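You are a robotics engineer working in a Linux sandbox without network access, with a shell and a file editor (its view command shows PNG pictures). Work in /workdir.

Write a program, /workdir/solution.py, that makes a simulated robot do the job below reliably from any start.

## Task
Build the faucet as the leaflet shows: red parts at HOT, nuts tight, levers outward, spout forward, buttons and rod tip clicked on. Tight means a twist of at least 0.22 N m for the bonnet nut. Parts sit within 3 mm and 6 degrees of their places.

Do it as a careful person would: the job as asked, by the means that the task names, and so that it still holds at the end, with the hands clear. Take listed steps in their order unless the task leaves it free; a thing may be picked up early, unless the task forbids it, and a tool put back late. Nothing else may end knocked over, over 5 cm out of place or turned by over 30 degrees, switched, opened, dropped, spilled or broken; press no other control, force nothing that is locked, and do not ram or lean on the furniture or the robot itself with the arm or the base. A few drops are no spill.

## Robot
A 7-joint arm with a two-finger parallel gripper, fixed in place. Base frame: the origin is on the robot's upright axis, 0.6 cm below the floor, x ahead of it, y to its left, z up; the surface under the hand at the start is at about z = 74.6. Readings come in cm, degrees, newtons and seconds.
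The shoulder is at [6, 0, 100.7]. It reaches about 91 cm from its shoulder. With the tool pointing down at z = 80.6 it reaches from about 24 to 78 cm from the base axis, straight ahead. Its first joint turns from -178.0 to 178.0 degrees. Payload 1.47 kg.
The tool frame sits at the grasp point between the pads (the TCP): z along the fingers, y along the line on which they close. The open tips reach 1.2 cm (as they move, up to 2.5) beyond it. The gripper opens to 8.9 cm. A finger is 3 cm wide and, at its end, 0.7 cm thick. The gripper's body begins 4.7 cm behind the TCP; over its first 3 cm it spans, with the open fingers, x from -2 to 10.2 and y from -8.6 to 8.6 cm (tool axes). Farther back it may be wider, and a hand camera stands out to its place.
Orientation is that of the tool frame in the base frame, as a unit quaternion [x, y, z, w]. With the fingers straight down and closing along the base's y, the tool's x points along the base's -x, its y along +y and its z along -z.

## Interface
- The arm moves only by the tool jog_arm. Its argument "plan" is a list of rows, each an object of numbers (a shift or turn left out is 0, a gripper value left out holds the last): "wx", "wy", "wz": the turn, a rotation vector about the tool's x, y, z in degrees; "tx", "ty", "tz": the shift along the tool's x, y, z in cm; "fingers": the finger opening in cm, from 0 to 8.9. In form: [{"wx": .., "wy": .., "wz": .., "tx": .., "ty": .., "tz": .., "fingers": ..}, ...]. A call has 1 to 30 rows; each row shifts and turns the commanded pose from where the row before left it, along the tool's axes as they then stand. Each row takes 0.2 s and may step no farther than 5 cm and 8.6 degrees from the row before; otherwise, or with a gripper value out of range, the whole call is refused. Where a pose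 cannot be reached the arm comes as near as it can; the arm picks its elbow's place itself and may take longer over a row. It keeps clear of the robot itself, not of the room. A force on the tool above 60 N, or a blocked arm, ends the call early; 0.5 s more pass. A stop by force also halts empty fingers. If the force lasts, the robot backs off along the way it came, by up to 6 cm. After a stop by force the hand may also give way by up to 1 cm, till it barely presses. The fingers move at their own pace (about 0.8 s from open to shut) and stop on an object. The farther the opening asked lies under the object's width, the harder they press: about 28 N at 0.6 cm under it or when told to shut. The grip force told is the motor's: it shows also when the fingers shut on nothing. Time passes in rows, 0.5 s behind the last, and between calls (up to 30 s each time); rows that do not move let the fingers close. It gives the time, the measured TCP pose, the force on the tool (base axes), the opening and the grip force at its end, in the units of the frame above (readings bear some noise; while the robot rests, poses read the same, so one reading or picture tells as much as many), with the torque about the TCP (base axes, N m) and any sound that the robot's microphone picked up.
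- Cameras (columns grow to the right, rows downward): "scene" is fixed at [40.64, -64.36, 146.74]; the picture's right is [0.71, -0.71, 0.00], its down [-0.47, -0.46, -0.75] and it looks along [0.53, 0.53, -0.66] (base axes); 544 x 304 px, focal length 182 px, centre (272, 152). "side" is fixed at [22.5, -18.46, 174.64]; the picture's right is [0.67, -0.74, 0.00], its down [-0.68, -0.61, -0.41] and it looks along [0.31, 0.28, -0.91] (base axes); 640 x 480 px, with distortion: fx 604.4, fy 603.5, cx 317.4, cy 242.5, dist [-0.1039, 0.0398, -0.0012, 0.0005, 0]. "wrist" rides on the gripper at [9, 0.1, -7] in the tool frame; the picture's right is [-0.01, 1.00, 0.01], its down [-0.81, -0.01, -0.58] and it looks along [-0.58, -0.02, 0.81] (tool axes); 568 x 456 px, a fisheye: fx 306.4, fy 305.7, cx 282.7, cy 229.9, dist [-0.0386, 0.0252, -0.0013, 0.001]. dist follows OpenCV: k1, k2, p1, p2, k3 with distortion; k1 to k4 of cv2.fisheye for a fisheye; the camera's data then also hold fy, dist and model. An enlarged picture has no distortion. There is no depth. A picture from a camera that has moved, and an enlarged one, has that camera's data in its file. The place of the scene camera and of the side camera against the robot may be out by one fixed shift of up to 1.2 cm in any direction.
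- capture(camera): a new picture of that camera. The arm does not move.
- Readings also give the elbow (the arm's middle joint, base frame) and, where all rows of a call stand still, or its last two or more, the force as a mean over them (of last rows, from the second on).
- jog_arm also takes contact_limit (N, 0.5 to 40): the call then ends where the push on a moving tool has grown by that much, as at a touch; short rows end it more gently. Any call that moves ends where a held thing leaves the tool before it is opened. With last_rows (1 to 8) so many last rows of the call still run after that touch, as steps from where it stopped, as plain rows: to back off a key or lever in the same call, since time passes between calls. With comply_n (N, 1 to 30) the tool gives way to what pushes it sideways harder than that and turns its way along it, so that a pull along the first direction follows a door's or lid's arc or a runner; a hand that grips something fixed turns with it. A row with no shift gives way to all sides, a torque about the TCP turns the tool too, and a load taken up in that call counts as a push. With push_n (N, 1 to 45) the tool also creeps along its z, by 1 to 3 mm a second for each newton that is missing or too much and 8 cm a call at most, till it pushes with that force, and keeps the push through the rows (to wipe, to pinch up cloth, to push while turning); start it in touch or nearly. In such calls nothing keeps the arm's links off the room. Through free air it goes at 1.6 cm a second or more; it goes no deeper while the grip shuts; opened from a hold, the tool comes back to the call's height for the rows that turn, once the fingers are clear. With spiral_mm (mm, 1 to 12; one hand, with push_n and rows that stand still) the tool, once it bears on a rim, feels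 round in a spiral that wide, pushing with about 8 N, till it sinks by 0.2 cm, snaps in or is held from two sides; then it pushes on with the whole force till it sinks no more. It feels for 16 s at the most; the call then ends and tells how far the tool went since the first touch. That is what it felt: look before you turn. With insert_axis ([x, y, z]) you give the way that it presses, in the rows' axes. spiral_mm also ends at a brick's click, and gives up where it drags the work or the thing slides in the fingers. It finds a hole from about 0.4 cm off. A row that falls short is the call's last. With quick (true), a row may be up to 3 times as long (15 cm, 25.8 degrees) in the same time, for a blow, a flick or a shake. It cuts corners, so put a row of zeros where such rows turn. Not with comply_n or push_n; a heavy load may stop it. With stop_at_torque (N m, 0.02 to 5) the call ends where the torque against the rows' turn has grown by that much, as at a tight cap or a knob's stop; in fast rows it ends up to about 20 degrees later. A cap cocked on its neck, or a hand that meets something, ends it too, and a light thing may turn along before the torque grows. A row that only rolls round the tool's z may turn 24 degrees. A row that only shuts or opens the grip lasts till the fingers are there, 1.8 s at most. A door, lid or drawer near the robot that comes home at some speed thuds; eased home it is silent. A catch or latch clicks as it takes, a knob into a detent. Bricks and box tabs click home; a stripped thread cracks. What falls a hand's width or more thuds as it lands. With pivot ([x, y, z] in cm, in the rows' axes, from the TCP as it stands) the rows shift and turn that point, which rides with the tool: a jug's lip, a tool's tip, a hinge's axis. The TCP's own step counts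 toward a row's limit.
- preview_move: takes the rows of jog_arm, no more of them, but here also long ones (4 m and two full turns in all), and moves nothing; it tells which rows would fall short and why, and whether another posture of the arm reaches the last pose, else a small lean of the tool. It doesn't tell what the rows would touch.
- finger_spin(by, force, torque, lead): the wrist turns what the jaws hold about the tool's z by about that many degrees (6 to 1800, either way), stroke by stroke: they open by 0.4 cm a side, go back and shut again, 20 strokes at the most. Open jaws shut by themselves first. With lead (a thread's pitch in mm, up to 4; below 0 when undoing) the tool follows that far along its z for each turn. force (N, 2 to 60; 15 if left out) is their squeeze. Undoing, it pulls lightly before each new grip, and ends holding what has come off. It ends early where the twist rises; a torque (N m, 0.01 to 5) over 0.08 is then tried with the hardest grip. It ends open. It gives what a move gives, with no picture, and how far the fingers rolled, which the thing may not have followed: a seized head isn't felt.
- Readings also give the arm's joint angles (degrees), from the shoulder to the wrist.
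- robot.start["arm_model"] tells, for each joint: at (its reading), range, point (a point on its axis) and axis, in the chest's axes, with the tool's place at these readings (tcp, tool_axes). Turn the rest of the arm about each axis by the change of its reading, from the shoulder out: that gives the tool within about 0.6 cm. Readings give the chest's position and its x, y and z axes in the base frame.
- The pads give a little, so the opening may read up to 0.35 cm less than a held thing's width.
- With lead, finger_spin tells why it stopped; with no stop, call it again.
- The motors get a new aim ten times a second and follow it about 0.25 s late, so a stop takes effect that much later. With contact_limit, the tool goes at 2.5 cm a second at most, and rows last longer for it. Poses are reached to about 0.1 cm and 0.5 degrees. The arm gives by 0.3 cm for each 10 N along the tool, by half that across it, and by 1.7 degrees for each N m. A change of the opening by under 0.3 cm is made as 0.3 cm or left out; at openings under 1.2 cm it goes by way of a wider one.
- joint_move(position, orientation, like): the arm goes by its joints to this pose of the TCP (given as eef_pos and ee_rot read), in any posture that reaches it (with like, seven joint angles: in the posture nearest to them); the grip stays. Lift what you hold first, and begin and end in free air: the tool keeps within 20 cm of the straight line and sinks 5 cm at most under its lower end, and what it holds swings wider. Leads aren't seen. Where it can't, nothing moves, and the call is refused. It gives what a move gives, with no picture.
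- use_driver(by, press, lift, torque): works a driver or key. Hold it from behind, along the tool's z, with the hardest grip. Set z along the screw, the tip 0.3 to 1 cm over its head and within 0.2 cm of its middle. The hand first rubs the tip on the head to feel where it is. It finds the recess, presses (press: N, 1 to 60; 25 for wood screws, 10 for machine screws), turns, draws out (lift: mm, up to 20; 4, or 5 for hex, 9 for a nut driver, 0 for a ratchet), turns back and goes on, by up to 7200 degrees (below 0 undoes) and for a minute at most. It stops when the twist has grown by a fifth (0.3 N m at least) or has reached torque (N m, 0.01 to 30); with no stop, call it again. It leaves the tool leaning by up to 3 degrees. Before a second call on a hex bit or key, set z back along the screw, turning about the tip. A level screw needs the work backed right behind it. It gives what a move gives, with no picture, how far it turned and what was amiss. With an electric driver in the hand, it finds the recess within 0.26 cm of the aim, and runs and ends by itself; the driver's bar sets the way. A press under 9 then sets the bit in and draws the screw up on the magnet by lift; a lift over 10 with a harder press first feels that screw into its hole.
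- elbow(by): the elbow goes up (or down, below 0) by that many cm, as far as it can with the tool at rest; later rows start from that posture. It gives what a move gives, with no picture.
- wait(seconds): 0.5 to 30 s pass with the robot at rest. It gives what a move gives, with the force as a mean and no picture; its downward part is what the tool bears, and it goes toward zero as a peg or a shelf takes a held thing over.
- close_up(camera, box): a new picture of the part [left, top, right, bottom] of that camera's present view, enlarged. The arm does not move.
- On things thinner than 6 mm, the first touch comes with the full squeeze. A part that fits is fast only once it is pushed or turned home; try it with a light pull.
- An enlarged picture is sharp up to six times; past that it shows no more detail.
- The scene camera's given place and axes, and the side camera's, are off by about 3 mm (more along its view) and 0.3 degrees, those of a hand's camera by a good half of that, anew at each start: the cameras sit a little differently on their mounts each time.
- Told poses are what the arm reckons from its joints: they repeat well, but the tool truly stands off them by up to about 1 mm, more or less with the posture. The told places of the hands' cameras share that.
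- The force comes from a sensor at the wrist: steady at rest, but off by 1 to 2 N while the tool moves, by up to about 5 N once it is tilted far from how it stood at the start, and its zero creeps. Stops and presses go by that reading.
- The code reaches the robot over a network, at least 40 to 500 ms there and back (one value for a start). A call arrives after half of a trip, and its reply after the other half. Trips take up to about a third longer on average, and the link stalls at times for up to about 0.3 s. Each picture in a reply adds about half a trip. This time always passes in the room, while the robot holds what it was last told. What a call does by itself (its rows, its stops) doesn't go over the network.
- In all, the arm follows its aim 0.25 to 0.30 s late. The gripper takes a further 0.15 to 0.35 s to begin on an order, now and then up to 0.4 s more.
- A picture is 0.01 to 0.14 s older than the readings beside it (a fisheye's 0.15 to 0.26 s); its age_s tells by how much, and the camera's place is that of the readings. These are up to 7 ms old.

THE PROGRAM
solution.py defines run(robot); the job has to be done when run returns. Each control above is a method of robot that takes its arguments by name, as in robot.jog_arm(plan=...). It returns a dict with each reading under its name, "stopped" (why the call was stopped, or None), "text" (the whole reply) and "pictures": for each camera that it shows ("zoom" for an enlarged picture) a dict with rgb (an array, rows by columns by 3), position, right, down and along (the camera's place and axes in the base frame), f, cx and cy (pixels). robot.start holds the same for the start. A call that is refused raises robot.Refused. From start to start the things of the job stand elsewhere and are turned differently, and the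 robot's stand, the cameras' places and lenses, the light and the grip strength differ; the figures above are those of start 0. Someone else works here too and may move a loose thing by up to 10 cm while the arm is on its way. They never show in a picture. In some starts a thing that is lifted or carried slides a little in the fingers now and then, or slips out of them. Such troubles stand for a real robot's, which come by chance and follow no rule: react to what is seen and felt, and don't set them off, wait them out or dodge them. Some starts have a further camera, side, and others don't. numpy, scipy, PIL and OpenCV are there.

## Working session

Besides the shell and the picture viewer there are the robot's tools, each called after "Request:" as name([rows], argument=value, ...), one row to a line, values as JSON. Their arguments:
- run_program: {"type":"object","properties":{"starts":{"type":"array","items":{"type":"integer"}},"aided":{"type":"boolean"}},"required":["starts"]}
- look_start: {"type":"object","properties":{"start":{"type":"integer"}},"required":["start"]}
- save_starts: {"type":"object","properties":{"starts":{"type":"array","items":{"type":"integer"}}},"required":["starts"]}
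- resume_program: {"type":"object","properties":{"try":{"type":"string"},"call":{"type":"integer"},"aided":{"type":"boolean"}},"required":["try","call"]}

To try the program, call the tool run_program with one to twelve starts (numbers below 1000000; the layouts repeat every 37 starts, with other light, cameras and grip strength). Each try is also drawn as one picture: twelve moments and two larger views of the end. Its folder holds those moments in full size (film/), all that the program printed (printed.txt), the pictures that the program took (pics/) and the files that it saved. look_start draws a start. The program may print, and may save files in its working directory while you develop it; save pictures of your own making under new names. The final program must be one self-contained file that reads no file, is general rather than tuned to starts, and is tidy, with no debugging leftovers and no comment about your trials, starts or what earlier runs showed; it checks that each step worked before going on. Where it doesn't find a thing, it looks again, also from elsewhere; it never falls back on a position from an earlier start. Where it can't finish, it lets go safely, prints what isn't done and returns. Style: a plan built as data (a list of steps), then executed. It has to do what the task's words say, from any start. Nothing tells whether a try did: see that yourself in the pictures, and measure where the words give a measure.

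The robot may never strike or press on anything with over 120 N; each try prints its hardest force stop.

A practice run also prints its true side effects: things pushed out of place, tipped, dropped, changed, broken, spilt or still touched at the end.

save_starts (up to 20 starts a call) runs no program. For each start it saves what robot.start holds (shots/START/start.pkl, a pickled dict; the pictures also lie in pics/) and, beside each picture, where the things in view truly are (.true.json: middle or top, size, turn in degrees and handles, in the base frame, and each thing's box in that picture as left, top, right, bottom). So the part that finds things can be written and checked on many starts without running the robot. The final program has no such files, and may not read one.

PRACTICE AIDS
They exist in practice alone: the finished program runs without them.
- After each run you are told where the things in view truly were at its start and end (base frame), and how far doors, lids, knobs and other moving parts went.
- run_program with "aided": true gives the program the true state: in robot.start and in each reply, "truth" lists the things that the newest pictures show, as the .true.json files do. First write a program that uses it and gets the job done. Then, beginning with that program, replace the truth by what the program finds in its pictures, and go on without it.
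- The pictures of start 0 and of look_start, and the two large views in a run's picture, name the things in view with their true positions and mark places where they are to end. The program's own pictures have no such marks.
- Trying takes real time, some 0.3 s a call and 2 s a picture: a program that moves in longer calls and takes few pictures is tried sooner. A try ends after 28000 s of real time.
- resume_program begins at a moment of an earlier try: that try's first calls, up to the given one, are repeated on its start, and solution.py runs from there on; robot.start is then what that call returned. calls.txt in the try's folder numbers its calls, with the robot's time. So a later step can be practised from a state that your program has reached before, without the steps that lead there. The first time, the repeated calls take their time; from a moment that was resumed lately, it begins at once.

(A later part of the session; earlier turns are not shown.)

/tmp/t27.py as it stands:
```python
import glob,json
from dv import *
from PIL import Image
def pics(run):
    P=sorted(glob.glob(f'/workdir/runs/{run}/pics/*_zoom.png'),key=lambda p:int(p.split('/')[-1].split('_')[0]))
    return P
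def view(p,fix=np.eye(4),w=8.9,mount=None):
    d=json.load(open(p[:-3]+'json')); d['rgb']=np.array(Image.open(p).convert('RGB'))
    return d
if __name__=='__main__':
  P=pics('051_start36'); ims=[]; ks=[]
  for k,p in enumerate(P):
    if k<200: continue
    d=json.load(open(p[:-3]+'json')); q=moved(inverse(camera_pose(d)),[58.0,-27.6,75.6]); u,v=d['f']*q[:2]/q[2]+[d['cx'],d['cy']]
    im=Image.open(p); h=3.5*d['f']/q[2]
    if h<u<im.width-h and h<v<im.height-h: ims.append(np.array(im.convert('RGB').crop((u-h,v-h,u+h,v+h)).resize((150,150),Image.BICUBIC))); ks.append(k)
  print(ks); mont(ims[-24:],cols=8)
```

```bash
cd /workdir; ls -d runs/*start1 runs/*start38 runs/*start75 shots/1 2>/dev/null; cat /tmp/t32.py; ls runs/056_start72 runs/056_start72/film; ls runs/056_start72/pics | grep -c png; cat runs/056_start72/printed.txt
```

```text
import sys; sys.path.insert(0,'/tmp')
from t27 import *
run,a,b=sys.argv[1],int(sys.argv[2]),int(sys.argv[3]); w=int(sys.argv[4]) if len(sys.argv)>4 else 130
P=pics(run); ims=[]
for k in range(a,min(b,len(P))):
    im=np.array(Image.open(P[k]).convert('RGB').resize((w,int(w*.85)),Image.BICUBIC)); cv2.putText(im,str(k),(2,11),0,.4,(255,255,0),1); ims.append(im)
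cols=1560//w
ims+=[ims[0]*0]*(-len(ims)%cols)
Image.fromarray(np.vstack([np.hstack(ims[i:i+cols]) for i in range(0,len(ims),cols)])).save('/tmp/m.png')
runs/056_start72:
calls.txt
film
film.png
pics
printed.txt
solution.py

runs/056_start72/film:
00_0s.png
01_38s.png
02_83s.png
03_149s.png
04_231s.png
05_319s.png
06_488s.png
07_802s.png
08_991s.png
09_1159s.png
10_1426s.png
11_1616s.png
171
The faucet is built.
```

View /workdir/runs/056_start72/film.png

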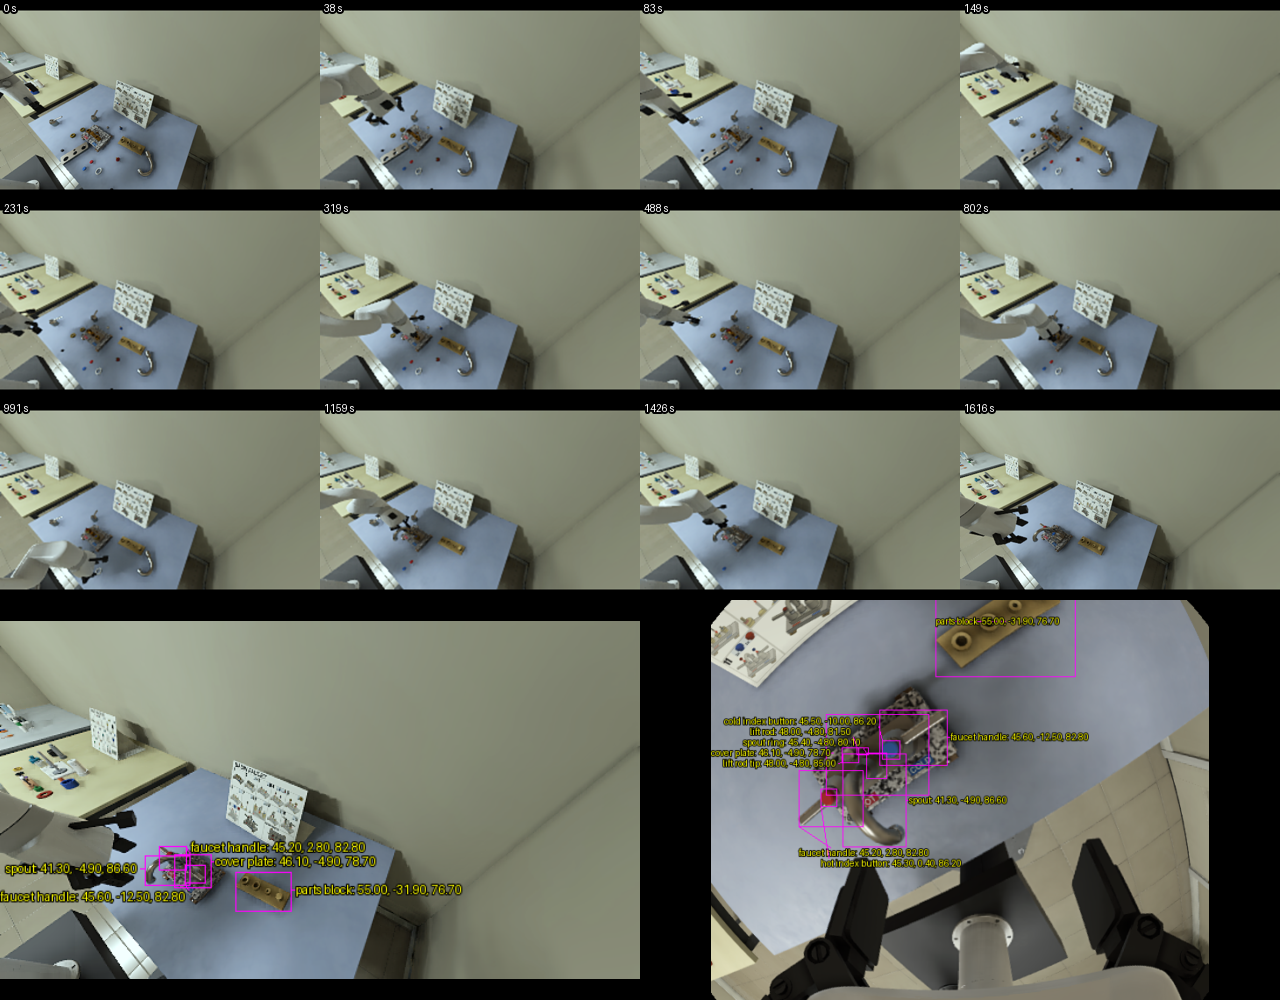

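```bash
cd /workdir && ./py /tmp/t32.py 056_start72 30 102 130 && cp /tmp/m.png /tmp/m72.png && ./py /tmp/t32.py 056_start88 28 64 170 && cp /tmp/m.png /tmp/m88.png && ./py /tmp/t32.py 055_start66 26 62 170 && cp /tmp/m.png /tmp/m66.png; grep -n -i -E "finger_spin|stop_at_torque" runs/056_start72/calls.txt | cut -c1-330; grep -n -i -E "torque|TIGHT" solution.py
```

```text
514:514 630.5 s finger_spin
602:602 801.6 s finger_spin
1902:SPIN_TORQUE, PROOF_TORQUE = 0.32, 0.26
1914:    *[Part(f"{side} bonnet nut", "nut", shift([0, y, 3.4]), 6.1, 4.0, 6, finish="tighten") for side, _, y in SIDES],
2076:    def tighten(self, part, nut):
2083:            arm.call("finger_spin", by=1800, force=25, torque=SPIN_TORQUE, lead=2)
2085:            no_twist, twist = arm.state["torque"][2], 0.0
2090:                if twist < PROOF_TORQUE:
2092:                    twist = arm.state["torque"][2] - no_twist
2095:            if twist >= PROOF_TORQUE:
```

View /tmp/m72.png

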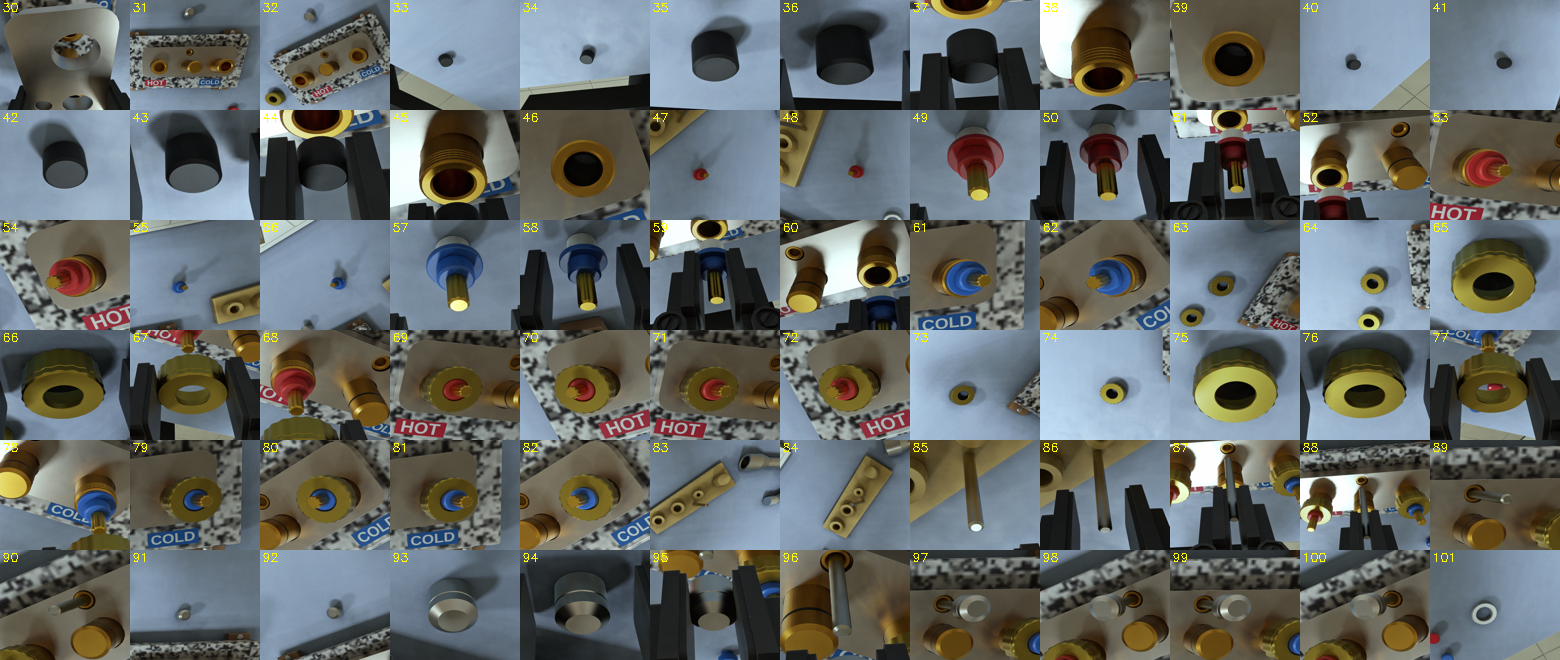

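View /tmp/m88.png

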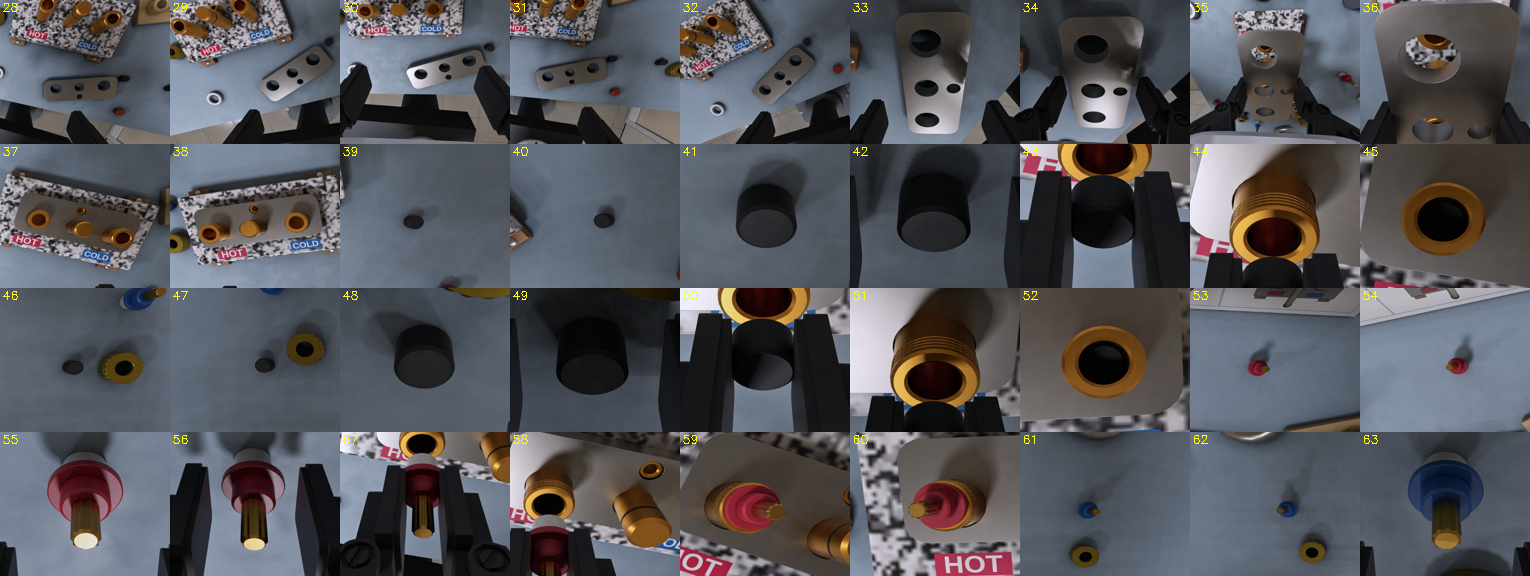

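View /tmp/m66.png

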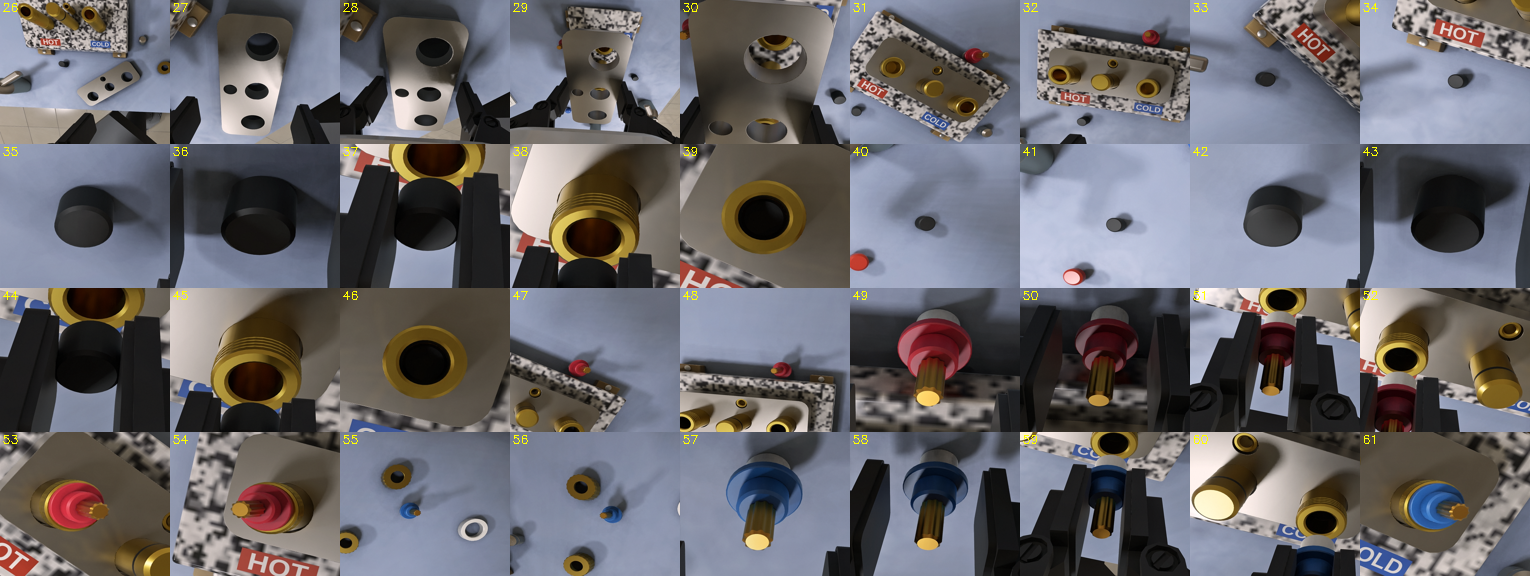

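Request:
run_program(starts=[1])

```text
start 1: the simulator could not run this start; take another
```

```bash
cd /workdir && sed -n 1,30p solution.py && echo ... && sed -n 1895,1935p solution.py && echo ... && sed -n 2076,2105p solution.py && echo ... && tail -50 solution.py; grep -n -E "open\(|truth|pickle|imwrite|\.save\(" solution.py; for d in runs/055_* runs/056_*; do cmp -s $d/solution.py solution.py && echo "$d same: $(tr '\n' '|' < $d/printed.txt)"; done
```

```text
"""Builds the basin faucet of the leaflet with the wrist camera and the force sensor.

Lengths are in cm, angles in degrees, forces in N. A pose is a 4 x 4 matrix.
"""
from collections import namedtuple
from functools import cached_property, lru_cache
from itertools import product

import cv2
import numpy as np
from scipy.spatial import cKDTree
from scipy.spatial.transform import Rotation

X, Y, Z = np.eye(3)


# ---------------------------------------------------------------- poses

def unit(v):
    v = np.asarray(v, float)
    return v / np.maximum(np.linalg.norm(v, axis=-1, keepdims=True), 1e-12)


def length(v):
    return np.linalg.norm(v, axis=-1)


def pose(axes=np.eye(3), origin=(0, 0, 0)):
    out = np.eye(4)
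    out[:3, :3], out[:3, 3] = axes, origin
...
        arm.grip(max(arm.opening, 1.2))
        arm.move(arm.linkage.raised(arm.aim, hand_over(level + 30)(arm.aim)))


# ---------------------------------------------------------------- the job

FIRM_PUSH = 48.0
SPIN_TORQUE, PROOF_TORQUE = 0.32, 0.26

# place: the fitted part's pose in the faucet's frame, with HOT at +y; entry: its height when it meets
# its host; release: the height at which it is let go; push: the force that the fingers put it on
# with; host: the kind that it is centred on, if not the posts; finish: what is done to it then.
Part = namedtuple("Part", "title kind place entry release push host finish", defaults=(None, None))
SIDES = [("HOT", "red", SPAN), ("COLD", "blue", -SPAN)]
PARTS = [
    Part("cover plate", "cover plate", shift([0, 0, 0]), 5.2, 0.0, 10),
    *[Part(f"{side} seat", "seat", shift([0, y, 1.2]), 4.2, 3.6, 6) for side, _, y in SIDES],
    *[Part(f"{side} cartridge", f"{colour} cartridge", shift([0, y, 2.6]), 4.2, 2.6, FIRM_PUSH)
      for side, colour, y in SIDES],
    *[Part(f"{side} bonnet nut", "nut", shift([0, y, 3.4]), 6.1, 4.0, 6, finish="tighten") for side, _, y in SIDES],
    Part("lift rod", "rod", shift([GUIDE, 0, 0]), 1.8, 0.0, 6),
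    Part("rod tip", "rod tip", shift([GUIDE, 0, 6.2]), 7.2, 6.35, 6, "rod", "click"),
    Part("spout ring", "ring", shift([0, 0, 1.8]), 5.2, 3.4, 6),
    Part("spout", "spout", shift([0, 0, 2.7]), 5.2, 2.7, 12),
    *[Part(f"{side} handle", "handle", shift([0, y, 1.9]) @ turn(np.sign(y) * 90 * Z), 5.0, 1.9, 14, "nut")
      for side, _, y in SIDES],
    *[Part(f"{side} button", f"{colour} button", shift([0, y, 7.5]), 8.2, 7.65, 8, "handle", "click")
      for side, colour, y in SIDES],
]
LIFT_ROD = next(part for part in PARTS if part.kind == "rod")


class Fitter(Handler):
    """Fits the parts to the faucet."""

    ROUNDS = 20

    def __init__(self, arm):
        super().__init__(arm)
        self.hot = None
        self.brought, self.fitted, self.finished = set(), {}, set()
...
    def tighten(self, part, nut):
        """Screws a nut down till it resists with more than the twist asked for."""
        arm = self.arm
        frames = nut.kind.alike(self.place_of(part, self.height_of(nut.frame)))
        move = self.reach_for(nut, pinches(0.9 * Z, 0.5, 3.36, leans=[0], offsets=[0]), frames, frames)
        idle = self.close_in(move.start.frame @ move.grasp.frame, 4.2)
        for _ in range(3):
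            arm.call("finger_spin", by=1800, force=25, torque=SPIN_TORQUE, lead=2)
            arm.rest()
            no_twist, twist = arm.state["torque"][2], 0.0
            arm.grip(0)
            arm.relax(idle)
            first = arm.aim
            for _ in range(12):
                if twist < PROOF_TORQUE:
                    arm.move(arm.aim @ turn(0.45 * Z))
                    twist = arm.state["torque"][2] - no_twist
            arm.grip(4.2)
            arm.move(first)
            if twist >= PROOF_TORQUE:
                self.finished.add(part.title)
                break
        self.withdraw()

    def click(self, part, thing):
        """Presses a part home with the shut fingertips."""
        arm = self.arm
        top = thing.kind.body.skin[:, 2].max()
        frames = thing.kind.alike(shift(moved(thing.frame, top * Z) - top * Z))
        move = self.reach_for(thing, pinches((top + 0.6) * Z, 0, 0, leans=[0], offsets=[0]), frames, frames)
...
                if attempt == 0:
                    self.make_room(part)
                thing = self.inspect(part) if part.title in self.brought else None
                self.record(part, thing)
                if not thing:
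                    self.finished.discard(part.title)
                    if attempt and part.host == "rod":
                        self.fit(LIFT_ROD)
                    stance = self.fetch(KINDS[part.kind], self.place_of(part, part.release))
                    self.brought.add(part.title)
                    self.insert(part, stance)
                elif remedy := self.remedy(part, thing, strictness):
                    strictness = max(1.1, strictness - 0.25 * (remedy == self.straighten))
                    remedy(part, thing)
                else:
                    thing.frame[2, 3] = self.place_of(part)[2, 3]
                    return self.finished.add(part.title)
            except Setback as setback:
                print(f"{part.title}: {setback}")
                self.recover()
            if part.finish == "click" and self.arm.clicks > clicks:
                self.finished.add(part.title)
        raise Impasse(f"the {part.title} could not be fitted")


# ---------------------------------------------------------------- the plan

Step = namedtuple("Step", "title action arguments")

PLAN = [
    Step("find the faucet and its parts", Fitter.look_over, ()),
    *[Step(f"fit the {part.title}", Fitter.fit, (part,)) for part in PARTS],
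    *[Step(f"check that the {part.title} still stands right", Fitter.fit, (part,))
      for part in PARTS if part.kind in ("rod tip", "spout", "handle")],
]


def run(robot):
    fitter, to_do = Fitter(Arm(robot)), list(PLAN)
    try:
        while to_do:
            to_do[0].action(fitter, *to_do[0].arguments)
            to_do.pop(0)
    except Exception as trouble:
        print(f"Stopped: {trouble}.")
    try:
        fitter.stand_clear()
    except Setback as setback:
        print(f"The hand may not be clear: {setback}.")
    print(f"Not done: {'; '.join(step.title for step in to_do)}." if to_do else "The faucet is built.")
runs/055_start66 same: The faucet is built.|
runs/055_start67 same: lift rod: the part slipped out of the fingers|while backing off: the part slipped out of the fingers|The faucet is built.|
runs/055_start68 same: The faucet is built.|
runs/055_start69 same: The faucet is built.|
runs/055_start70 same: COLD seat: the seat is no longer where it was|The faucet is built.|
runs/055_start71 same: The faucet is built.|
runs/056_start72 same: The faucet is built.|
runs/056_start73 same: COLD handle: the handle is no longer where it was|The faucet is built.|
runs/056_start78 same: The faucet is built.|
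runs/056_start88 same: cover plate: the cover plate is no longer where it was|The faucet is built.|
runs/056_start92 same: The faucet is built.|
runs/056_start93 same: The faucet is built.|
```

```bash
cd /workdir && cmp solution.py dev/final_v3.txt && echo ok
```

```text
ok
```

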